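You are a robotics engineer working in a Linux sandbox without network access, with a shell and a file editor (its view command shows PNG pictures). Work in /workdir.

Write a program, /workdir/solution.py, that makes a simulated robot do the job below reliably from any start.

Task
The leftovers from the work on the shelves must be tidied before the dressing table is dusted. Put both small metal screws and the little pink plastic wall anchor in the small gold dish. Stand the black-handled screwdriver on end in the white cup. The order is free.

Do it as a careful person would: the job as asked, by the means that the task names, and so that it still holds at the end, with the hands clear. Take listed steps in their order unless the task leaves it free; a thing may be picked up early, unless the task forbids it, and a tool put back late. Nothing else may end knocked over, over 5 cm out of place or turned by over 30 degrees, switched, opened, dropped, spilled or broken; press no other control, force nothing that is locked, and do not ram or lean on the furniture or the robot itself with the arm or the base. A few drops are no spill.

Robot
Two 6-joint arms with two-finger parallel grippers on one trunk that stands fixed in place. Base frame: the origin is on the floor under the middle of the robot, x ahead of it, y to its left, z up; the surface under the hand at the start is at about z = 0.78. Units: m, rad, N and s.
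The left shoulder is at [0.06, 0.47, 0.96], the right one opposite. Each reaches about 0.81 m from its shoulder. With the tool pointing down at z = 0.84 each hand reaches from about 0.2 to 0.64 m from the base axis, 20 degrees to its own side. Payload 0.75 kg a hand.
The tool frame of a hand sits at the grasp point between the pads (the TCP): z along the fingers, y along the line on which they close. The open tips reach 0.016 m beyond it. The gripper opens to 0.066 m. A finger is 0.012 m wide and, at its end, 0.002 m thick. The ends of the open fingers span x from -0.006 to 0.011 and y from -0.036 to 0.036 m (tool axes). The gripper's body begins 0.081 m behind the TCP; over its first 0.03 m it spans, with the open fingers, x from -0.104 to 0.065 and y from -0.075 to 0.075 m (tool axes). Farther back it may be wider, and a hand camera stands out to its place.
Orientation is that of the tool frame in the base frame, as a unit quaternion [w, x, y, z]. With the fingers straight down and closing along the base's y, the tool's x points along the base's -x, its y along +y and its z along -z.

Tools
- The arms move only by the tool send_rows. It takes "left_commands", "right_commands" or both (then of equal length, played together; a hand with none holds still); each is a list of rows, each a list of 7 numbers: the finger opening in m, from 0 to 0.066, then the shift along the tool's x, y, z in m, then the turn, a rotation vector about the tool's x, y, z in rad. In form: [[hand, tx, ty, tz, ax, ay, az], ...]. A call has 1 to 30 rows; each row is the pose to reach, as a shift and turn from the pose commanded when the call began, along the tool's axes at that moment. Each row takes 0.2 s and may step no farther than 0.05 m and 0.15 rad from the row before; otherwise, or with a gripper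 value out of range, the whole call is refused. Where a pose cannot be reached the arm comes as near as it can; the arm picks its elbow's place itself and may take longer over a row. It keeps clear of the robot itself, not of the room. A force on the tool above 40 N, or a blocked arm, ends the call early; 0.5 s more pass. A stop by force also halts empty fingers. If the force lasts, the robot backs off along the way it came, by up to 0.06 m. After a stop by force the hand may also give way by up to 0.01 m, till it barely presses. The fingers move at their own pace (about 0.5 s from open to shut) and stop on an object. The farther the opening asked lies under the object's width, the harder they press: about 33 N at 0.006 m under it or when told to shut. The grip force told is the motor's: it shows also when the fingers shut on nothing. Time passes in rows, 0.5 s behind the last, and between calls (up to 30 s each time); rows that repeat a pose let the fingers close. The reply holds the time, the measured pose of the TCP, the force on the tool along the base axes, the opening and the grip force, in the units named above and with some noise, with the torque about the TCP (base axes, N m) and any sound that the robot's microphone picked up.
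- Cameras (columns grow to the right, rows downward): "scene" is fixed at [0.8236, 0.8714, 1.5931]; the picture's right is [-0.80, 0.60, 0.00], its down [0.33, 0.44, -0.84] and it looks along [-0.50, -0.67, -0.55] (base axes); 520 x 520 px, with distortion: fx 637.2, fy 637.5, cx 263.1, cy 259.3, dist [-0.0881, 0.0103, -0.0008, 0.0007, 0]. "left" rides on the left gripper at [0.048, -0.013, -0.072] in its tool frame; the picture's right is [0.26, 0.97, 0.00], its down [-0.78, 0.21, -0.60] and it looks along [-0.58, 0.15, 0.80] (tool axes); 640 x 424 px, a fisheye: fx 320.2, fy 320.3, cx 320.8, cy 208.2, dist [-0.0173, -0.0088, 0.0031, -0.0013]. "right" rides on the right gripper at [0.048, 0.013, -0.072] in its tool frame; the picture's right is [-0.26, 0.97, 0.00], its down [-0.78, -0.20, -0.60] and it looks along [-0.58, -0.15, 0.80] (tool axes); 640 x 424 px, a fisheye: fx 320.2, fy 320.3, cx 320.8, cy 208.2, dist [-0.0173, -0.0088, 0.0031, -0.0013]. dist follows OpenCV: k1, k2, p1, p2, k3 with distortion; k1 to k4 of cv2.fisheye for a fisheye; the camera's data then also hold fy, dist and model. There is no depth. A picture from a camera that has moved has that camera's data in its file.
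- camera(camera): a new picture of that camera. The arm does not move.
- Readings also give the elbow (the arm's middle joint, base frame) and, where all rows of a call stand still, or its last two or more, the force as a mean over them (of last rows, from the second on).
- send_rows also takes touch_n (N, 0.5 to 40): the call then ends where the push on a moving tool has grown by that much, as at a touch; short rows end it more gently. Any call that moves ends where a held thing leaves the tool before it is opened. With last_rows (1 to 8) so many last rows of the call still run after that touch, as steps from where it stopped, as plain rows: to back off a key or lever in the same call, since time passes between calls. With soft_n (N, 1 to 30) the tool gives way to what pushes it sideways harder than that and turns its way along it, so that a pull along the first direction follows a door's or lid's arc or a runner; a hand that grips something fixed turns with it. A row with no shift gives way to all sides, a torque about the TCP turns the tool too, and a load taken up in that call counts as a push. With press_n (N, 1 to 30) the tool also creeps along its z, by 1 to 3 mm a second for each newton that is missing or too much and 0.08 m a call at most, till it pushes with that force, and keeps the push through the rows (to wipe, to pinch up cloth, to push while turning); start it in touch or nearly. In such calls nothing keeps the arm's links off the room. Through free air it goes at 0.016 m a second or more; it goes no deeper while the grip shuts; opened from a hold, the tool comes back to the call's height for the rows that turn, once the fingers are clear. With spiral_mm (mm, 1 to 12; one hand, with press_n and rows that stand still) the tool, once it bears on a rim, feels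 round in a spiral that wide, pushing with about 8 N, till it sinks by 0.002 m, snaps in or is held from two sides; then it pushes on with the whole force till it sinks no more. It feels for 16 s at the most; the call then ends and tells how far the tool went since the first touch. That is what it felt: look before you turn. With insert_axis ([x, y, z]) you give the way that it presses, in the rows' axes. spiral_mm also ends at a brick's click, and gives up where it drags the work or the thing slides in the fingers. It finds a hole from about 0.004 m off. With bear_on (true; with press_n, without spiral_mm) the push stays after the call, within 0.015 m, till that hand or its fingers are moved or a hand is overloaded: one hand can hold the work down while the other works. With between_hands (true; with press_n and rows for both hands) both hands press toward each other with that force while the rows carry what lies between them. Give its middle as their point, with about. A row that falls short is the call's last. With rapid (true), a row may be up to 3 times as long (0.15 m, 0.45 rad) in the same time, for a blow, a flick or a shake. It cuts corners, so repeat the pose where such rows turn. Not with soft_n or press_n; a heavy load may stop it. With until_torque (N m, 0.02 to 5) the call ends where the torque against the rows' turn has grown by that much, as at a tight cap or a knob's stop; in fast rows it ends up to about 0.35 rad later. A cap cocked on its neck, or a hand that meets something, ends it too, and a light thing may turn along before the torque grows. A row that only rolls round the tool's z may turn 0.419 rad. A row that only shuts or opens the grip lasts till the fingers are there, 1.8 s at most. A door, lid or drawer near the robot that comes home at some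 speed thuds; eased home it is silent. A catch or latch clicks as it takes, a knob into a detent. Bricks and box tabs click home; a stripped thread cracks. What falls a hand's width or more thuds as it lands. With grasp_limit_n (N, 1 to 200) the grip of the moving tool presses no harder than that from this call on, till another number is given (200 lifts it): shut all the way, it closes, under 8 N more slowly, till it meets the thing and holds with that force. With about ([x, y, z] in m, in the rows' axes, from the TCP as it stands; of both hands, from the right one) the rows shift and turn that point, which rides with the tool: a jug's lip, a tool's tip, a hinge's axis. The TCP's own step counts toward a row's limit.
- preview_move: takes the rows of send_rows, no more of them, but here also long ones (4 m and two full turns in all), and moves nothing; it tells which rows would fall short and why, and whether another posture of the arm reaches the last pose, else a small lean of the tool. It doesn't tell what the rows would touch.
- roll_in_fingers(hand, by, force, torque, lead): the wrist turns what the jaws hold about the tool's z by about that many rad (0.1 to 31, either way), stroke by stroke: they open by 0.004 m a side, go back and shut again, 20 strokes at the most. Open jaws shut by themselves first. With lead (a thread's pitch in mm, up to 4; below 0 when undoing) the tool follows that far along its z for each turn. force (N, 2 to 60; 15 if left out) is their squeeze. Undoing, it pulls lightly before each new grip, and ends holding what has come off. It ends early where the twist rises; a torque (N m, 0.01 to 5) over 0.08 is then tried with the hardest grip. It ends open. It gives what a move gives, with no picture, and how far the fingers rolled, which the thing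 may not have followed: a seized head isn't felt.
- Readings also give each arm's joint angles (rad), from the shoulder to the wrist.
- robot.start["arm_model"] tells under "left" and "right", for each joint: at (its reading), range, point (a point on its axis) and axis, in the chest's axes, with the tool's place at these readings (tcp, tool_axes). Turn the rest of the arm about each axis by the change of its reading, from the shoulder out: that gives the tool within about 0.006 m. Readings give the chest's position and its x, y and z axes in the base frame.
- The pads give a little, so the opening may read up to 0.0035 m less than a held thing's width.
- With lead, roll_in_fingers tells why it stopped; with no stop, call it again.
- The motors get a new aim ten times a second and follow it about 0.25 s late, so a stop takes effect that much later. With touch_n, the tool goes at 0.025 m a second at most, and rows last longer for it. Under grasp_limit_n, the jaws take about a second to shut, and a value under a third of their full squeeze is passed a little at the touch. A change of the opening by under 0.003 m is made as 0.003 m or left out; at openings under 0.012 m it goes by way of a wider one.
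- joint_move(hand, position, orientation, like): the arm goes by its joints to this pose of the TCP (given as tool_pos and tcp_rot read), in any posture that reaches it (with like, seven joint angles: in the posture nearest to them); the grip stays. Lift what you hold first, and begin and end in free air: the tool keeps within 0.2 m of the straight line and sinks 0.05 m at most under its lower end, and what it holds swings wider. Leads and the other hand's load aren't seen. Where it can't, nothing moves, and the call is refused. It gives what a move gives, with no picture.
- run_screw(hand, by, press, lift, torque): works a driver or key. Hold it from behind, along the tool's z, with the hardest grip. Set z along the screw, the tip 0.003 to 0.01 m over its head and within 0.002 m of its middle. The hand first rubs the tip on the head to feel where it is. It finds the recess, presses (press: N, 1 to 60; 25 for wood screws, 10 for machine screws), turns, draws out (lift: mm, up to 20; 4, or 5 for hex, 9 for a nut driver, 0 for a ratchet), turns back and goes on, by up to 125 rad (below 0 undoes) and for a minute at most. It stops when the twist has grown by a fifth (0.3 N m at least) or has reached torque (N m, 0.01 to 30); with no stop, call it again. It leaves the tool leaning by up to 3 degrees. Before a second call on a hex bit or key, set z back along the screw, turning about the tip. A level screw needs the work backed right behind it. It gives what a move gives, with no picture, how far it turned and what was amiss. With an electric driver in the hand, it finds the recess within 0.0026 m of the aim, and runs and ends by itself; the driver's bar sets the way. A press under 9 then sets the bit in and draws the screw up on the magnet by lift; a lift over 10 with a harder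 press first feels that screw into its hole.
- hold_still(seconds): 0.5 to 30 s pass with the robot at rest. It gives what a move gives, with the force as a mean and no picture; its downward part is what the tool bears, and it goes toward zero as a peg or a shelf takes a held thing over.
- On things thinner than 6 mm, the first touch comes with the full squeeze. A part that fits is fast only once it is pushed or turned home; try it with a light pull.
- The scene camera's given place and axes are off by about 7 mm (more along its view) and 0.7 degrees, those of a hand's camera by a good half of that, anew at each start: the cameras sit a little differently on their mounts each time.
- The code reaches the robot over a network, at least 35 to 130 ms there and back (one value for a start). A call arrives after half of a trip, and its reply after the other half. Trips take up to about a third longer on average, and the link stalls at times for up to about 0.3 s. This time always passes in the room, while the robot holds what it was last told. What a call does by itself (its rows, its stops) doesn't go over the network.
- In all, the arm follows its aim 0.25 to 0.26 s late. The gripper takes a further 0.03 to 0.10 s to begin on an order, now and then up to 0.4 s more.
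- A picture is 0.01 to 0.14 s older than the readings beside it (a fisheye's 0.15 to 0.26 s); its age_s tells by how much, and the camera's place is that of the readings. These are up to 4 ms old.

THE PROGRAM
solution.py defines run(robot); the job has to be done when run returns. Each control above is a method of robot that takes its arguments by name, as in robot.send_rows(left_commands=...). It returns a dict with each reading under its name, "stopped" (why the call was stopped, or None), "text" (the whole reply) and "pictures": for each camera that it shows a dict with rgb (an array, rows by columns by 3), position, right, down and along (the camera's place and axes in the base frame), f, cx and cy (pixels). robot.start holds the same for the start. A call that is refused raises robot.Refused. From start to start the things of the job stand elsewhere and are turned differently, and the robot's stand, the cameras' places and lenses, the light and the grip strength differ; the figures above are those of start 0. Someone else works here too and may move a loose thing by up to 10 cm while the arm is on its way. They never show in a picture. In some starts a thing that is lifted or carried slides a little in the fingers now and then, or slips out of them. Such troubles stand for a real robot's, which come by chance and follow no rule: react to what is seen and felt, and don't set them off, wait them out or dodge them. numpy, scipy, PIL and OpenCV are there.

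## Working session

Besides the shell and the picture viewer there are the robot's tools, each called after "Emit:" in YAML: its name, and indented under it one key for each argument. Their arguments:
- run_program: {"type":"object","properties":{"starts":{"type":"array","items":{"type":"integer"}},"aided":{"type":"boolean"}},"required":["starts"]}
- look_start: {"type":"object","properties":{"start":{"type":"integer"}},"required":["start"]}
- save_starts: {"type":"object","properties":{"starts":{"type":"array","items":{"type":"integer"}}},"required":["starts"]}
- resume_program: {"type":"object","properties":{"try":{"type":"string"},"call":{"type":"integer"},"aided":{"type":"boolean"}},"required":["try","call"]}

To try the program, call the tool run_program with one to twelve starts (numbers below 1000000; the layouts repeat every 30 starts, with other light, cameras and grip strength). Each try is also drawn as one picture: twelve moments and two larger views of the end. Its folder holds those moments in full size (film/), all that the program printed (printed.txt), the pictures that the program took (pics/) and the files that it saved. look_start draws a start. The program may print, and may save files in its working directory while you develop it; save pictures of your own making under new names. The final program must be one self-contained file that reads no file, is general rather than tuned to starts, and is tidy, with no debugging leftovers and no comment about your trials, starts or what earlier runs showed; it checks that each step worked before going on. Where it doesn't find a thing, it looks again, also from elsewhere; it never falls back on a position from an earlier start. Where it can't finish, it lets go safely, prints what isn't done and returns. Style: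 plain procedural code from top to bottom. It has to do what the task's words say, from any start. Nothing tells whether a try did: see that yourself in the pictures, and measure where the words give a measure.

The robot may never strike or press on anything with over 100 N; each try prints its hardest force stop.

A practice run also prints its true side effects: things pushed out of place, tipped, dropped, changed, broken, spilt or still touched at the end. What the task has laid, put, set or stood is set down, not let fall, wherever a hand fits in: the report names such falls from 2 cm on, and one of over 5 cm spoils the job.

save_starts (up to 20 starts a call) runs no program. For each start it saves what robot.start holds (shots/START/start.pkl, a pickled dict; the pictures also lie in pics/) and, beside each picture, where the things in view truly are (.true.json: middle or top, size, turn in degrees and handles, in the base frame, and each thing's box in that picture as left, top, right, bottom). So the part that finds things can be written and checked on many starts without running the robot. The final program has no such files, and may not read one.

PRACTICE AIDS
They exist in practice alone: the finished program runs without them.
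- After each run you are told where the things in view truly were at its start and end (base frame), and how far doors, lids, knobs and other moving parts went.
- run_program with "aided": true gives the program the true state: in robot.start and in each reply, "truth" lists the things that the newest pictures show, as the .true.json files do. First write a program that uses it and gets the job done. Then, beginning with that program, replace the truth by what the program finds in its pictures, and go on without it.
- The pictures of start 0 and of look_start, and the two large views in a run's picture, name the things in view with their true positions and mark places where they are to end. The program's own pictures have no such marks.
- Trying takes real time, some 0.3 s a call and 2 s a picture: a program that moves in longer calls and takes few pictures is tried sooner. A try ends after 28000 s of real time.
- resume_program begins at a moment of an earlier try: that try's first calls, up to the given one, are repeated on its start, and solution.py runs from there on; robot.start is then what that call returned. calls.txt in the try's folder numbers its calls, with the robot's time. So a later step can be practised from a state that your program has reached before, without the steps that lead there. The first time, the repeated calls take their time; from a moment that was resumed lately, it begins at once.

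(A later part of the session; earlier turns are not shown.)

```bash
cd /workdir && cat src/30_camera.py src/40_find.py
```

```text
# ---------------------------------------------------------------- the hand cameras

def lens_angle(picture, angle):
    k, square = picture["dist"], angle * angle
    return 1 + square * (k[0] + square * (k[1] + square * (k[2] + square * k[3])))


def to_pixels(picture, points):
    """Fisheye pixels of points given in the camera's own frame."""
    radius = np.hypot(points[..., 0], points[..., 1]) + 1e-9
    angle = np.minimum(np.arctan2(radius, points[..., 2]), 1.5)
    scale = angle * lens_angle(picture, angle) / radius
    return np.stack([picture["cx"] + picture["f"] * scale * points[..., 0],
                     picture["cy"] + picture["fy"] * scale * points[..., 1]], axis=-1)


def to_rays(picture, pixels):
    """Unit rays, in the camera's own frame, through fisheye pixels."""
    flat = (pixels - [picture["cx"], picture["cy"]]) / [picture["f"], picture["fy"]]
    radius = np.linalg.norm(flat, axis=-1, keepdims=True) + 1e-9
    angle = radius
    for _ in range(8):
        angle = radius / lens_angle(picture, angle)
    return np.concatenate([np.sin(angle) * flat / radius, np.cos(angle)], axis=-1)


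def project(view, points):
    return to_pixels(view["picture"], (points - view["place"]) @ view["axes"])


def project_from_tool(arm, picture, points):
    return to_pixels(picture, (points - arm["camera_place"]) @ arm["camera_axes"])


def sample(image, pixels):
    pixels = pixels.astype(np.float32)
    return cv2.remap(image, pixels[..., 0], pixels[..., 1], cv2.INTER_LINEAR)


def take_picture(world, hand):
    """A picture taken at rest, with the readings that go with it."""
    world["readings"] = world["robot"].hold_still(seconds=0.5)
    picture = world["robot"].camera(camera=hand)["pictures"][hand]
    axes = np.array([picture["right"], picture["down"], picture["along"]]).T
    return {"hand": hand, "picture": picture, "joints": joints(world, hand),
            "opening": world["readings"][hand + "_width"],
            "read_place": np.array(picture["position"]),
            "read_axes": Rotation.from_matrix(axes).as_matrix()}


def camera_poses(arm, views):
    """Calibrated camera places and axes of one hand's views.

    The third result is what must be added to a place seen in a view to steer there by the
    joint readings, which differ a little from the camera's reading.
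    """
    readings = np.array([view["joints"] for view in views])
    read_tcp, read_tool, _, _ = chain(arm, readings)
    tcp, tool = tool_poses(arm, readings)
    correction = tool @ read_tool.transpose(0, 2, 1)
    seen_tool = np.array([view["read_axes"] for view in views]) @ arm["read_camera_axes"].T
    seen_tcp = np.array([view["read_place"] for view in views]) - seen_tool @ arm["read_camera_place"]
    slack = np.einsum("nij,nj->ni", correction, read_tcp - seen_tcp)
    seen_tool = correction @ seen_tool
    return tcp - slack + seen_tool @ arm["camera_place"], seen_tool @ arm["camera_axes"], slack


def finger_mask(arm, picture, opening):
    mask = np.zeros(picture["rgb"].shape[:2], np.uint8)
    for side in (-1, 1):
        corners = project_from_tool(arm, picture, finger_sections(opening, side))
        for pair in zip(corners[:-1], corners[1:]):
            cv2.fillConvexPoly(mask, cv2.convexHull(np.vstack(pair).round().astype(np.int32)), 1)
    return cv2.dilate(mask, np.ones((5, 5), np.uint8)) > 0


def develop(world, view):
    """Add the calibrated pose, the usable pixels and colours in which the table is white."""
    arm, picture = world["arms"][view["hand"]], view["picture"]
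    view["place"], view["axes"], view["slack"] = (value[0] for value in camera_poses(arm, [view]))
    rgb = cv2.GaussianBlur(picture["rgb"].astype(np.float32), (0, 0), 0.6)
    rows, columns = np.indices(rgb.shape[:2])
    usable = ~finger_mask(arm, picture, view["opening"])
    usable &= np.hypot(columns - picture["cx"], rows - picture["cy"]) < 1.03 * picture["f"]
    light = rgb.mean(axis=2)
    white = np.median(rgb[usable & (light > 0.85 * np.percentile(light[usable], 85))], axis=0)
    view["colours"], view["usable"] = rgb / white, usable.astype(np.float32)
    return view


def look(world, hand):
    return develop(world, take_picture(world, hand))


# ---------------------------------------------------------------- calibration

def fit_camera_place(arm, views):
    """Find the camera's place on the hand from the outline of the open fingertips."""
    picture = views[0]["picture"]
    light = np.percentile([view["picture"]["rgb"].mean(axis=2) for view in views], 75, axis=0)
    light = np.minimum(light / np.percentile(light, 80), 0.8).astype(np.float32)
    light = cv2.GaussianBlur(light, (0, 0), 1.5)
    edges = (([-0.002, 0.0, 0.016], [0.007, 0.0, 0.016], [0, 0, 1]),
             ([-0.002, 0.0, 0.016], [-0.0135, 0.0034, -0.014], [-1, 0, 0]),
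             ([0.007, 0.0041, 0.016], [0.0132, 0.0168, -0.014], [1, 1, 0]))
    points, normals = [], []
    for side, (first, last, outward) in itertools.product((-1, 1), edges):
        line = (np.linspace(first, last, 8)[1:-1] + [0, OPEN / 2, 0]) * [1, side, 1]
        pixels = project_from_tool(arm, picture, line)
        outside = project_from_tool(arm, picture, line + 0.001 * np.array(outward) * [1, side, 1])
        normal = unit(pixels[-1] - pixels[0])[::-1] * [1, -1]
        points.append(line)
        normals.append(np.outer(np.sign((outside - pixels) @ normal), normal))
    points, normals = np.vstack(points), np.vstack(normals)
    for reach, step, width in ((0.015, 0.001, 2.5), (0.0012, 0.0002, 1.5)):
        places = arm["camera_place"] + box_points([-reach] * 3, [reach] * 3, step + 1e-9)
        pixels = to_pixels(picture, (points - places[:, None]) @ arm["camera_axes"])
        contrast = sample(light, pixels + width * normals) - sample(light, pixels - width * normals)
        arm["camera_place"] = places[contrast.mean(axis=1).argmax()]


def match_features(world, views):
    """Rows of: first view, second view, ray in the first, ray in the second."""
    sift = cv2.SIFT_create(1200, contrastThreshold=0.02)
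    features = []
    for view in views:
        mask = cv2.erode(develop(world, view)["usable"].astype(np.uint8), np.ones((11, 11)))
        grey = cv2.cvtColor(view["picture"]["rgb"], cv2.COLOR_RGB2GRAY)
        spots, marks = sift.detectAndCompute(grey, mask)
        if len(spots) > 2:
            rays = to_rays(view["picture"], np.array([spot.pt for spot in spots]) - 0.25)
            features.append((len(features), rays, np.sqrt(marks / marks.sum(axis=1, keepdims=True))))
        else:
            features.append((len(features), None, None))
    matches = [np.zeros((0, 8))]
    for (a, rays_a, marks_a), (b, rays_b, marks_b) in itertools.combinations(features, 2):
        if rays_a is None or rays_b is None:
            continue
        distance = np.sqrt(np.maximum(2 - 2 * marks_a @ marks_b.T, 0))
        partner, ranked = distance.argmin(axis=1), np.partition(distance, 1, axis=1)
        good = ranked[:, 0] < 0.8 * ranked[:, 1]
        good &= distance.argmin(axis=0)[partner] == np.arange(len(partner))
        matches.append(np.c_[np.tile([a, b], (good.sum(), 1)), rays_a[good], rays_b[partner[good]]])
    return np.vstack(matches)


def calibrate(world, views):
    """Fit the joints' offsets, the cameras' mounts and the arms' places to the views.

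    Matched features must lie on rays that meet. Returns whether enough of them do.
    """
    views = sorted(views, key=lambda view: HANDS.index(view["hand"]))
    own = {hand: [view for view in views if view["hand"] == hand] for hand in HANDS}
    tips = {}
    for hand, arm in world["arms"].items():
        tcp, tool, _, _ = chain(arm, [view["joints"] for view in own[hand]])
        places = np.array([view["read_place"] for view in own[hand]]) - tcp
        axes = tool.transpose(0, 2, 1) @ np.array([view["read_axes"] for view in own[hand]])
        arm["read_camera_place"] = arm["camera_place"] = np.einsum("nji,nj->i", tool, places) / len(tcp)
        arm["read_camera_axes"] = arm["camera_axes"] = Rotation.from_matrix(axes).mean().as_matrix()
        fit_camera_place(arm, own[hand])
        tips[hand] = (TIP - arm["camera_place"]) @ arm["camera_axes"]
    matches = match_features(world, views)
    spread = np.tile([0.018, 0.009, 0.009] + [0.045] * 3 + [0.006] * 3 + [0.0015] * 3, 2)

    def misses(values):
        poses = []
        for hand, part in zip(HANDS, (values * spread).reshape(2, 12)):
            arm = world["arms"][hand]
            arm["offsets"], arm["shift"] = part[:6], part[9:]
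            arm["camera_axes"] = arm["read_camera_axes"] @ turn(part[6:9])
            arm["camera_place"] = TIP - arm["camera_axes"] @ tips[hand]
            poses.append(camera_poses(arm, own[hand]))
        places, axes, _ = (np.concatenate(pair) for pair in zip(*poses))
        a, b = matches[:, 0].astype(int), matches[:, 1].astype(int)
        ray_a = np.einsum("nij,nj->ni", axes[a], matches[:, 2:5])
        ray_b = np.einsum("nij,nj->ni", axes[b], matches[:, 5:8])
        across_a, across_b = (np.cross(places[b] - places[a], ray) for ray in (ray_a, ray_b))
        size = np.sqrt(np.sum(across_a ** 2 + across_b ** 2, axis=1)) + 1e-9
        return views[0]["picture"]["f"] * np.sum(across_a * ray_b, axis=1) / size

    def residuals(values, scale):
        miss = misses(values)
        return np.r_[scale * np.sign(miss) * np.sqrt(np.log1p((miss / scale) ** 2)), values]

    values = np.zeros(24)
    matches = matches[np.abs(misses(values)) < 70]
    for scale in (12.0, 4.0, 1.2):
        values = least_squares(residuals, values, args=(scale,), max_nfev=25).x
    miss = np.abs(misses(values))
    for view in views:
        develop(world, view)
    note('calibrated', np.sum(miss < 1.0), [np.round(a['offsets'] * 1000).tolist() for a in world['arms'].values()])
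    return np.sum(miss < 1.0) > 300


# ---------------------------------------------------------------- finding things

def grid(area, step, height):
    x, y = np.meshgrid(np.arange(area[0], area[1], step), np.arange(area[2], area[3], step),
                       indexing="ij")
    return np.stack([x, y, np.full_like(x, TABLE + height)], axis=-1)


def around(place, reach):
    return place[0] - reach, place[0] + reach, place[1] - reach, place[1] + reach


def top_view(view, height, area=AREA, steepest=0.45):
    """The picture laid onto a level plane: the points, their colours and which are seen."""
    points = grid(area, PIXEL, height)
    pixels = project(view, points)
    seen = sample(view["usable"], pixels) > 0.99
    seen &= unit(view["place"] - points)[..., 2] > steepest
    return points, sample(view["colours"], pixels), seen


def tints(colours):
    """Lightness, redness and yellowness; the table has 1, 0 and 0."""
    light = colours.mean(axis=-1)
    scale = np.maximum(light, 0.3)
    return (light, (colours[..., 0] - colours[..., 1]) / scale,
            (colours[..., 0] - colours[..., 2]) / scale)


def is_table(colours):
    light, red, yellow = tints(colours)
    return (light > 0.4) & (np.abs(red) < 0.06) & (np.abs(yellow) < 0.12)


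def disc(size):
    return cv2.getStructuringElement(cv2.MORPH_ELLIPSE, (size, size))


def blobs(mask, least, most, margin):
    """Each connected patch with a fitting pixel count, as a window and the patch within it."""
    count, labels, stats, _ = cv2.connectedComponentsWithStats(mask.astype(np.uint8))
    for label in range(1, count):
        left, top, width, height, size = stats[label]
        if least <= size <= most:
            window = (slice(max(top - margin, 0), top + height + margin),
                      slice(max(left - margin, 0), left + width + margin))
            yield window, labels[window] == label


def border(patch, inner, outer):
    distance = ndimage.distance_transform_edt(~patch)
    return (distance > inner) & (distance <= outer)


def stick(points):
    """Middle, yaw, length and mean width of a long patch of points."""
    mean = points.mean(axis=0)
    axis = np.linalg.svd(points - mean, full_matrices=False)[2][0]
    along = (points - mean) @ axis
    across = (points - mean) @ np.cross(UP, axis)
    return (mean + axis * (along.min() + along.max()) / 2, np.arctan2(axis[1], axis[0]),
            np.ptp(along) + PIXEL, np.sqrt(12) * across.std())


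def sighting(kind, place, yaw, view, quality):
    weight = quality / np.linalg.norm(view["place"] - place) ** 2
    return {"kind": kind, "place": place, "yaw": yaw, "view": view, "weight": weight}


def see_parts(view, area=AREA):
    """Screws (thin and dark) and anchors (short and pink) that lie free on the table."""
    points, colours, seen = top_view(view, PART_AXIS, area)
    light, red, yellow = tints(colours)
    dark = 1 - light / np.maximum(cv2.morphologyEx(light, cv2.MORPH_CLOSE, disc(13)), 0.05)
    pink = cv2.GaussianBlur(red, (0, 0), 0.8)
    table = is_table(colours)
    found = []
    for kind, signal, floor, widths in (("screw", dark, 0.2, (0.002, 0.008)),
                                        ("anchor", pink, 0.04, (0.003, 0.012))):
        for window, patch in blobs((signal > floor) & seen, 45, 520, 8):
            level = np.percentile(signal[window][patch], 85)
            core = patch & (signal[window] > 0.45 * level)
            place, yaw, length, width = stick(points[window][core])
            if not (0.75 < length / PART_LENGTH[kind] < 1.25 and widths[0] < width < widths[1]):
                continue
            redness, yellowness = red[window][core].mean(), yellow[window][core].mean()
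            if kind == "screw":
                right_colour = level > 0.3 and redness < 0.07 and abs(yellowness) < 0.16
            else:
                right_colour = (level > 0.06 and yellowness < 2 * redness
                                and light[window][core].mean() > 0.5)
            whole = seen[window][border(core, 0, 2)].all()
            free = table[window][border(core, 3, 7) & seen[window]]
            if right_colour and whole and free.size and free.mean() > 0.85:
                found.append(sighting(kind, place, yaw, view, 1.0))
    return found


def see_driver(view, area=AREA):
    """A black bar of the handle's size with a waist and a shaft at one end.

    Its place is the middle of the handle, and its yaw points to the shaft.
    """
    points, colours, seen = top_view(view, HANDLE_RADIUS, area)
    light, red, _ = tints(colours)
    black = cv2.morphologyEx(((light < 0.36) & seen).astype(np.uint8), cv2.MORPH_OPEN, disc(9))
    found = []
    for window, patch in blobs(black, 1300, 3600, 10):
        place, yaw, length, width = stick(points[window][patch])
        if not (0.85 < length / HANDLE_LENGTH < 1.2 and 0.017 < width < 0.036
                and abs(red[window][patch].mean()) < 0.06 and seen[window][border(patch, 0, 3)].all()):
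            continue
        along = (points[window][patch] - place) @ heading(yaw)
        ahead, behind = (np.sum(np.abs(along - side * 0.034) < 0.006) for side in (1, -1))
        if min(ahead, behind) > 0.9 * max(ahead, behind):
            continue
        yaw += np.pi * (ahead > behind)
        strip = place + (np.arange(0.056, 0.1, 0.002)[:, None, None] * heading(yaw)
                         + np.arange(-0.008, 0.0085, 0.001)[:, None] * heading(yaw + np.pi / 2))
        pixels = project(view, strip)
        shown = sample(view["usable"], pixels).min(axis=1) > 0.99
        profile = sample(view["colours"], pixels).mean(axis=2)[shown]
        if shown.sum() < 5 or np.median(np.ptp(profile, axis=1)) > 0.1:
            found.append(sighting("driver", place, yaw, view, 1.0))
    return found


def ring_kernel(inner, outer):
    steps = np.arange(-60, 61) * PIXEL
    radius = np.hypot(*np.meshgrid(steps, steps))
    ring = ((radius >= inner) & (radius < outer)).astype(np.float32)
    return ring / ring.sum()


def fit_circle(view, place, radius, signal, least):
    """Fit a level circle to where the signal rises outward; also the share of it that is found."""
    spokes = np.array([heading(yaw) for yaw in np.arange(72) * np.pi / 36])
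    share = 0.0
    for reach in (0.008, 0.004, 0.003):
        radii = radius + np.arange(-reach - 0.0015, reach + 0.0016, 0.0005)
        pixels = project(view, place + spokes[:, None] * radii[:, None])
        profile = signal(sample(view["colours"], pixels))
        rise = profile[:, 6:] - profile[:, :-6]
        good = (sample(view["usable"], pixels).min(axis=1) > 0.99) & (rise.max(axis=1) > least)
        if good.sum() < 15:
            return place, 0.0
        edge = (place + spokes * radii[3 + rise.argmax(axis=1), None])[good, :2]
        fit = least_squares(lambda c: np.linalg.norm(edge - c, axis=1) - radius, place[:2],
                            loss="cauchy", f_scale=0.001, x_scale=0.001)
        place, share = np.r_[fit.x, place[2]], np.sum(np.abs(fit.fun) < 0.002) / len(spokes)
    return place, share


def peaks(score, least, count):
    score = score.copy()
    for _ in range(count):
        row, column = np.unravel_index(score.argmax(), score.shape)
        if score[row, column] < least:
            return
        yield row, column
        score[max(row - 40, 0):row + 40, max(column - 40, 0):column + 40] = -1


def goldness(colours):
    return np.clip(tints(colours)[2] / 0.35, 0, 1)


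def see_dish(view, area=AREA):
    """A golden ring of the dish's size with nothing golden round it."""
    points, colours, seen = top_view(view, DISH_HEIGHT, area)
    _, red, yellow = tints(colours)
    gold = ((yellow > 0.2) & (red < 0.65 * yellow) & seen).astype(np.float32)
    shares = []
    for ring in (ring_kernel(0.026, DISH_RADIUS), ring_kernel(DISH_RADIUS, 0.05)):
        shown = cv2.filter2D(seen.astype(np.float32), -1, ring)
        shares.append(cv2.filter2D(gold, -1, ring) / np.maximum(shown, 0.4))
    found = []
    for spot in peaks(shares[0] - shares[1], 0.6, 2):
        place, share = fit_circle(view, points[spot], DISH_RADIUS, lambda c: -goldness(c), 0.25)
        if share > 0.36:
            found.append(sighting("dish", place, 0.0, view, share ** 2))
    return found


def see_cup(view, area=AREA):
    """A grey round opening inside a lighter rim, at the height of the cup."""
    if view["place"][2] < TABLE + CUP_HEIGHT + 0.05:
        return []
    points, colours, seen = top_view(view, CUP_HEIGHT, area, steepest=0.35)
    light, red, yellow = tints(colours)
    pale = seen & (light > 0.22) & (np.abs(red) < 0.14) & (np.abs(yellow) < 0.3)
    smooth = np.log(np.maximum(cv2.GaussianBlur(light, (0, 0), 1.2), 0.05))
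    slope = np.stack(np.gradient(smooth))
    slope *= cv2.erode(pale.astype(np.uint8), disc(5)) / (np.linalg.norm(slope, axis=0) + 0.015)
    ring = ring_kernel(CUP_BORE - 0.002, CUP_BORE + 0.002)
    outward = np.indices(ring.shape) - 60.0
    outward /= np.linalg.norm(outward, axis=0) + 1e-9
    score = sum(cv2.filter2D(part, -1, ring * way) for part, way in zip(slope, outward))
    found = []
    for spot in peaks(score, 0.25, 2):
        place, share = fit_circle(view, points[spot], CUP_BORE,
                                  lambda c: np.log(np.maximum(c.mean(axis=-1), 0.22)), 0.06)
        if share > 0.5:
            found.append(sighting("cup", place, 0.0, view, share ** 2))
    return found


def opening_view(view, vessel, height, radius):
    """Tints of a dish's or cup's inside, laid onto a level plane, and the pixels seen of it."""
    points, colours, seen = top_view(view, height, around(vessel["place"], 0.045))
    inside = np.linalg.norm((points - vessel["place"])[..., :2], axis=-1) < radius
    return (*tints(colours), seen & inside)


def count_in_dish(view, dish):
    """How many screws and anchors show in the dish, by the area that is not golden."""
    light, red, yellow, inside = opening_view(view, dish, DISH_FLOOR + PART_AXIS, 0.03)
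    around_light = cv2.morphologyEx(light, cv2.MORPH_CLOSE, disc(15))
    pink = inside & (red > 0.08) & (yellow < 1.7 * red) & (light > 0.35)
    dark = inside & ~pink & (light < 0.6 * around_light) & (yellow < 0.3)
    note("dish areas", int(dark.sum()), int(pink.sum()), int(inside.sum()))
    return {"screw": min(int(dark.sum() / 110 + 0.55), 2), "anchor": int(pink.sum() > 50)}


def shows_handle(view, cup):
    """Whether something black and thick rises through the cup's opening."""
    light, _, _, inside = opening_view(view, cup, CUP_HEIGHT, CUP_BORE)
    black = inside & (light < min(0.36, 0.6 * np.median(np.r_[light[inside], 0.5])))
    note("cup area", int(cv2.morphologyEx(black.astype(np.uint8), cv2.MORPH_OPEN, disc(9)).sum()))
    return cv2.morphologyEx(black.astype(np.uint8), cv2.MORPH_OPEN, disc(9)).sum() > 120


def gather(sightings):
    """Merge sightings of the same thing from different views, the best supported first."""
    groups = []
    for one in sorted(sightings, key=lambda one: -one["weight"]):
        for group in groups:
            if (group[0]["kind"] == one["kind"] and abs(np.cos(group[0]["yaw"] - one["yaw"])) > 0.94
                    and np.linalg.norm(group[0]["place"] - one["place"]) < 0.012):
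                group.append(one)
                break
        else:
            groups.append([one])
    things = []
    for group in groups:
        weights = np.array([one["weight"] for one in group])
        ways = np.array([heading(one["yaw"]) for one in group])
        agree = np.sign(ways @ ways[0])
        way = (weights * agree) @ ways * np.sign(weights @ agree)
        things.append({"kind": group[0]["kind"], "yaw": np.arctan2(way[1], way[0]),
                       "place": np.average([one["place"] for one in group], axis=0, weights=weights),
                       "sightings": group, "contents": [], "tries": 0})
    return sorted(things, key=lambda thing: -len(thing["sightings"]))


def level(world, views):
    """Shift both arms' frames so that the small parts are seen on the table from every view."""
    parts = gather([one for view in views for one in see_parts(view)])
    slants, misses = [np.array([0.3])], [np.zeros(1)]
    for part in parts[:3]:
        places = np.array([one["place"] for one in part["sightings"]])
        rays = np.array([one["view"]["place"] for one in part["sightings"]]) - places
        slant = rays[:, :2] / rays[:, 2:]
        slants.append((slant - slant.mean(axis=0)).ravel())
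        misses.append((places - places.mean(axis=0))[:, :2].ravel())
    slants, misses = np.concatenate(slants), np.concatenate(misses)
    for arm in world["arms"].values():
        arm["shift"] = arm["shift"] + UP * (slants @ misses) / (slants @ slants)
    for view in views:
        develop(world, view)
```

```bash
cd /workdir && cat src/50_map.py src/60_plan.py
```

```text
# ---------------------------------------------------------------- what stands in the way

def carve(views):
    """Height of what stands on each cell: the column through which the views see no table."""
    heights = np.arange(1, 36) * CELL
    points = np.stack([grid(AREA, CELL, height) for height in heights], axis=2)
    clear, blocked = np.zeros((2, *points.shape[:3]))
    for view in views:
        colours = cv2.GaussianBlur(view["colours"], (0, 0), 1.0)
        light, _, yellow = tints(colours)
        table = is_table(colours)
        flat = np.dstack([table, table | (light > 0.25) & (yellow < -0.1), view["usable"] > 0])
        flat = cv2.morphologyEx(flat.astype(np.float32), cv2.MORPH_OPEN, disc(5))
        found = sample(flat, project(view, points).reshape(len(points), -1, 2))
        found = found.reshape(points.shape) > 0.5
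        seen = found[..., 2] & (unit(view["place"] - points)[..., 2] > 0.3)
        through = np.where(heights > CLOTH_HEIGHT, found[..., 1], found[..., 0])
        clear += seen & through
        blocked += seen & ~through
    solid = ndimage.grey_closing(clear <= 0.2 * blocked, size=(1, 1, 9), mode="nearest")
    tops = np.cumprod(solid, axis=2).sum(axis=2) * CELL
    tops[points[:, 0, 0, 0] < EDGE_STRIP] = 0.0
    tops[-3:] = heights[-1]
    return tops


def cell_of(points):
    return np.moveaxis((points - [AREA[0], AREA[2], TABLE]) / CELL, -1, 0)


def top_at(world, points):
    return ndimage.map_coordinates(world["tops"], cell_of(points)[:2], order=0, mode="nearest")


def map_clutter(world):
    """Take the things of the job out of the carved heights; measure the room round the rest."""
    cells = grid(AREA, CELL, 2 * CELL)
    for thing in world["things"]:
        world["tops"][distance_to(thing, cells) < 0.007] = 0.0
    tops = world["tops"] = world["tops"] * ndimage.binary_opening(world["tops"], np.ones((2, 2)))
    solid = (np.arange(60) * CELL <= tops[..., None]) & (tops[..., None] > 0)
    world["room"] = ndimage.distance_transform_edt(~solid, sampling=CELL) - CELL


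def distance_to_line(points, first, last):
    way = last - first
    along = np.clip((points - first) @ way / (way @ way), 0, 1)
    return np.linalg.norm(points - first - along[..., None] * way, axis=-1)


def distance_to_corner(beside, above):
    return np.hypot(np.maximum(beside, 0), np.maximum(above, 0)) + np.minimum(
        np.maximum(beside, above), 0)


def distance_to(thing, points):
    kind, place, way = thing["kind"], thing["place"], heading(thing["yaw"])
    if kind in PART_LENGTH:
        half = way * (PART_LENGTH[kind] / 2 - 0.002)
        return distance_to_line(points, place - half, place + half) - 0.004
    if kind == "driver":
        return np.minimum(distance_to_line(points, place - 0.038 * way, place + 0.038 * way) - 0.013,
                          distance_to_line(points, place, place + DRIVER_AHEAD * way) - 0.006)
    beside = np.linalg.norm(points[..., :2] - place[:2], axis=-1)
    above = points[..., 2] - place[2]
    distance = distance_to_corner(beside - (DISH_RADIUS if kind == "dish" else CUP_RADIUS), above)
    if kind == "cup" and thing["contents"]:
        return np.minimum(distance, distance_to_corner(beside - 0.075, np.abs(above - 0.04) - 0.04))
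    return distance


def room_at(world, points, ignored=()):
    """Distance from points to the clutter, the robot's stand and the things of the job."""
    room = ndimage.map_coordinates(world["room"], cell_of(points), order=1, mode="nearest")
    room = np.minimum(room, distance_to_corner(points[..., 0] - STAND_FRONT,
                                               points[..., 2] - STAND_TOP))
    for thing in world["things"]:
        if not any(thing is other for other in ignored):
            room = np.minimum(room, distance_to(thing, points))
    return room


def clearance(world, hand, readings, opening, ignored=(), over_table=True):
    """The least room round the hand, its load and the forearm, for each row of readings.

    Unless over_table is set, the fingers and their load may touch the table.
    """
    arm = world["arms"][hand]
    places, axes, _, points = chain(arm, readings + arm["offsets"])
    body = body_points()
    outline = np.vstack([body, finger_points(opening), arm["load"]])
    outline = outline @ axes.transpose(0, 2, 1) + (places + arm["shift"])[:, None]
    forearm = np.linspace(points[:, 3], points[:, 4], 6, axis=1)
    lowest = outline[:, :None if over_table else len(body), 2].min(axis=1)
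    return np.min([room_at(world, outline, ignored).min(axis=1), lowest - TABLE,
                   room_at(world, forearm).min(axis=1) - 0.035], axis=0)


# ---------------------------------------------------------------- planning moves

def raised(arm, readings, height):
    """Readings with the tool lifted straight up to a height, or None where that is too far."""
    places, axes = tool_poses(arm, readings)
    rise = max(TABLE + height - places[0, 2], 0.0)
    inward = unit((arm["points"][0] - places[0]) * [1, 1, 0])
    for pull in (0.0, 0.1, 0.25, 0.5):
        found, reached = solve(arm, places + rise * (UP + pull * inward), axes, readings)
        if reached[0] or rise == 0:
            return found[0]


def plan_route(world, hand, goal, opening, lowest):
    """The lowest way up, across and down to the goal readings that keeps clear of everything."""
    arm, now = world["arms"][hand], joints(world, hand)
    ends = clearance(world, hand, np.array([now, goal]), opening)
    if ends[1] < -0.005:
        return None
    best, best_spare = None, -0.012
    for height in np.arange(lowest, 0.33, 0.02):
        stops = [now, raised(arm, now, height), raised(arm, goal, height), goal]
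        if stops[1] is None or stops[2] is None:
            continue
        spare = []
        for first, last, need in zip(stops, stops[1:], (ends[0] - 0.003, MARGIN, ends[1] - 0.003)):
            steps = np.linspace(first, last, int(np.abs(last - first).max() / 0.03) + 2)
            spare.append(clearance(world, hand, steps, opening).min() - min(need, MARGIN))
        if min(spare) > best_spare:
            best, best_spare = stops[1:], min(spare)
        if best_spare >= 0:
            break
    note("route", hand, height, best_spare, ends)
    return best


def travel(world, hand, goal, opening=None, tolerance=0.004):
    """Go to the goal readings: low with a load, and above everything with an empty hand.

    Before the table is mapped, the hands only move between poses high above it.
    """
    arm = world["arms"][hand]
    if "room" not in world:
        return drive(world, hand, goal)
    widest = max(opening or 0.0, world["readings"][hand + "_width"])
    route = plan_route(world, hand, goal, widest, 0.05 if len(arm["load"]) else 0.14)
    if route is None:
        return False
    up, over, goal = route
    if np.abs(up - joints(world, hand)).max() > 0.002 and not drive(world, hand, up, 0.02):
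        return False
    if opening is not None:
        arm["opening"] = opening
    if np.abs(goal - over).max() > 0.002 and not settle(world, hand, over, 0.005):
        return False
    return settle(world, hand, goal, tolerance, 0.02 if np.abs(goal - over).max() > 0.002 else 0.035)


def listed_pose(world, hand, entry, twist=0.0):
    """Readings for one of the listed poses, with the hand twisted about its own axis."""
    side = 1 if hand == "left" else -1
    x, y, z, yaw, pitch, roll = entry
    axes = tool_axes(*np.radians([side * yaw, pitch, side * roll])) @ turn(UP * twist)
    return solve(world["arms"][hand], [x, side * y, z], axes)[0][0]


def other(hand):
    return HANDS[hand == "left"]


def rest(world, hand):
    goal = listed_pose(world, hand, REST)
    return np.abs(goal - joints(world, hand)).max() < 0.08 or travel(world, hand, goal, OPEN, 0.03)


def best_choice(world, hand, stages, axes, costs, opening, ignored, least, wanted):
    """Choose among ways to pass a few tool places (the stages) with fixed tool axes.

    Returns the index and the readings at each stage of the cheapest way that is within reach
    and has the least room asked; less room than wanted adds to the cost. Else None.
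    """
    arm = world["arms"][hand]
    readings, reached = solve(arm, stages[0], axes)
    index, readings = np.flatnonzero(reached), readings[None, reached]
    for places in stages[1:]:
        if len(index):
            more, reached = solve(arm, places[index], axes[index], readings[-1])
            index, readings = index[reached], np.vstack([readings, more[None]])[:, reached]
    if not len(index):
        return None
    turning = np.abs(readings[0] - joints(world, hand)).max(axis=1)
    strain = np.maximum(0.8 - readings[:, :, 2:5:2].min(axis=(0, 2)), 0) / 0.35
    costs = costs[index] + 0.2 * turning + strain ** 2
    best, best_cost = None, np.inf
    for batch in np.array_split(np.argsort(costs), len(costs) // 60 + 1):
        if costs[batch[0]] > best_cost:
            break
        room = np.min([clearance(world, hand, stage[batch], opening, ignored, over_table=False)
                       for stage in readings], axis=0)
        total = costs[batch] + 8 * (np.maximum(wanted - room, 0) / (wanted - least)) ** 2
        total[room < least] = np.inf
        if total.min() < best_cost:
            best, best_cost = batch[total.argmin()], total.min()
            best_room = room[total.argmin()]
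    note("choice", hand, len(index), best_cost, None if best is None else best_room)
    return None if best is None else (index[best], readings[:, best])


def resting_on(spots, axes, points, middle):
    """Tool places that put the tool's point middle over the spots and the lowest point on them."""
    places = spots - axes @ middle
    places[..., 2] = spots[..., 2] - (axes[..., 2, :] @ points.T).min(axis=-1)
    return places


# ---------------------------------------------------------------- planning grasps and set-downs

def grasp_poses(thing, skew, pitch, roll, along, opening):
    """Tool poses with the open fingertips on the table at either side of the thing."""
    axes = tool_axes(thing["yaw"] + skew, pitch, roll)
    spots = at_height(thing["place"], 0.0) + np.multiply.outer(along, heading(thing["yaw"]))
    depth = 0.008 if thing["kind"] == "driver" else 0.001
    return resting_on(spots, axes, finger_points(opening), TIP - depth * UP), axes


def plan_grasp(world, hand, thing, least):
    """The grasp's skew, pitch, roll, place along the thing and opening, and where to hover."""
    if thing["kind"] == "driver":
        opening = 0.042
        flip, skew, pitch, roll, along = combinations(
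            (0, 180), (0, -6, 6), range(-30, 41, 5), (0, -5, 5, -9, 9), (-0.012, -0.004, -0.02))
        tipward = np.where(flip, -pitch, pitch)
        costs = (((tipward - 30) / 20) ** 2 + flip / 60 + (skew / 3) ** 2 + (roll / 7) ** 2
                 + 60 * np.abs(along + 0.012))
    else:
        opening = 0.021
        flip, skew, pitch, roll, along = combinations(
            (0, 180), (0, -10, 10, -20, 20, -30, 30), range(-32, 49, 8), (0, -5, 5), (0, -0.005, 0.005))
        costs = (pitch / 22) ** 2 + (skew / 14) ** 2 + (roll / 4) ** 2 + 150 * np.abs(along)
    grasps = np.array([*np.radians([flip + skew, pitch, roll]), along])
    places, axes = grasp_poses(thing, *grasps, opening)
    stages = [places - back * axes[:, :, 2] for back in (HOVER, 0.6 * HOVER, 0.3 * HOVER, 0.0)]
    choice = best_choice(world, hand, stages, axes, costs, opening, [thing], least, 0.016)
    if choice:
        note("grasp", hand, thing["kind"], np.degrees(grasps[:3, choice[0]]), along[choice[0]])
        return (*grasps[:, choice[0]], opening), choice[1][0]


def load_way(arm):
    """The way along the held thing, in the tool frame; for the screwdriver, toward its tip."""
    return unit(arm["load"][-1] - arm["load"][0])


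def plan_dish(world, hand, dish):
    """Where to hover, and the tool's place relative to the dish and its axes to let go."""
    arm = world["arms"][hand]
    way = load_way(arm)
    yaw, pitch, slot = combinations(np.radians(range(0, 360, 15)), np.radians(range(-24, 25, 6)),
                                    (-0.011, 0.0, 0.011))
    axes = tool_axes(yaw, pitch)
    spots = slot[:, None] * heading(yaw + np.pi / 2)
    costs = (np.arcsin(axes[:, 2] @ way) / 0.2) ** 2 + (pitch / 0.4) ** 2 + (slot == 0)
    for first, last in dish["contents"]:
        parts = spots[:, None] + np.linspace(-0.015, 0.015, 5)[:, None] * heading(yaw)[:, None]
        costs += 25 * np.maximum(1 - distance_to_line(parts, first, last).min(axis=1) / 0.014, 0) ** 2
    gap = 0.006 if dish["contents"] else 0.002
    offsets = resting_on(spots + UP * (DISH_FLOOR - DISH_HEIGHT + gap), axes,
                         np.vstack([finger_points(0.0), arm["load"]]), arm["load"].mean(axis=0))
    stages = [dish["place"] + offsets - back * axes[:, :, 2] for back in (0.046, 0.02, 0.0)]
    choice = best_choice(world, hand, stages, axes, costs, 0.016, [dish], 0.002, 0.02)
    if choice:
        note("dish plan", np.degrees([yaw[choice[0]], pitch[choice[0]]]), slot[choice[0]])
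        return choice[1][0], offsets[choice[0]], axes[choice[0]]


def plan_cup(world, hand, cup):
    """Where to wait, and the tool's places relative to the cup above it and at its floor.

    The screwdriver goes in leaning away from the hand, nearly as it will stand.
    """
    arm = world["arms"][hand]
    way, tip = load_way(arm), arm["load"][-1]
    yaw, lean = combinations(np.radians(range(0, 360, 10)), np.radians((20, 15, 10, 5)))
    side = np.sign(way[0])
    axes = tool_axes(yaw, side * (np.pi / 2 - lean - np.arcsin(way[2])))
    away = side * heading(yaw)
    depth = CUP_HEIGHT - CUP_FLOOR
    above = 0.035 * UP - axes @ tip
    below = -away * (0.6 * depth * np.tan(lean))[:, None] - depth * UP - axes @ tip
    stages = [cup["place"] + offset for offset in (above, (above + below) / 2, below,
                                                   below - 0.05 * axes[:, :, 2])]
    costs = (np.radians(20) - lean) / 0.1
    rim_room = distance_to(cup, stages[2][:, None] + body_points() @ axes.transpose(0, 2, 1))
    costs[rim_room.min(axis=1) < 0.008] = np.inf
    choice = best_choice(world, hand, stages, axes, costs, 0.05, [cup], 0.004, 0.03)
    if choice:
        note("cup plan", np.degrees([yaw[choice[0]], lean[choice[0]]]), choice[1][2])
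        return choice[1][0], above[choice[0]], below[choice[0]], axes[choice[0]]


def plan_free_spot(world, hand, receiver):
    """Where to hover and the tool pose to lay the load on a free spot, handy for the receiver."""
    arm = world["arms"][hand]
    way = load_way(arm)
    x, y, yaw = combinations(np.arange(0.3, 0.5, 0.03), np.arange(-0.3, 0.31, 0.04),
                             np.radians(range(0, 360, 30)))
    axes = tool_axes(yaw, -np.sign(way[0]) * np.arcsin(way[2]))
    spots = np.c_[x, y, np.full_like(x, TABLE)]
    places = resting_on(spots, axes, finger_points(0.0), TIP)
    wrists = spots - 0.08 * axes @ way - world["arms"][receiver]["points"][0]
    costs = 40 * np.abs(np.linalg.norm(wrists[:, :2], axis=1) - 0.42)
    choice = best_choice(world, hand, [places + 0.04 * UP, places], axes, costs, 0.045, [], 0.003, 0.04)
    if choice:
        return choice[1][0], places[choice[0]], axes[choice[0]]


def plan_view(world, hand, place, distance, avoided=()):
    """Readings from which the place shows above the fingertips, other than the ways avoided."""
    arm = world["arms"][hand]
    yaw, pitch, roll = combinations(np.radians(range(0, 360, 20)), np.radians(range(-30, 31, 15)),
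                                    np.radians((-20, 0, 20)))
    axes = tool_axes(yaw, pitch, roll)
    sight = axes @ unit(np.array([-0.24, 0.0, 1.0]))
    costs = 8 * (1 + sight[:, 2])
    for view in avoided:
        costs += 6 * np.maximum(axes[:, :, 0] @ view["axes"] @ arm["camera_axes"][0], 0)
    places = place - distance * sight - axes @ arm["camera_place"]
    choice = best_choice(world, hand, [places], axes, costs, OPEN, [], MARGIN, 2 * MARGIN)
    if choice:
        return choice[1][0]
```

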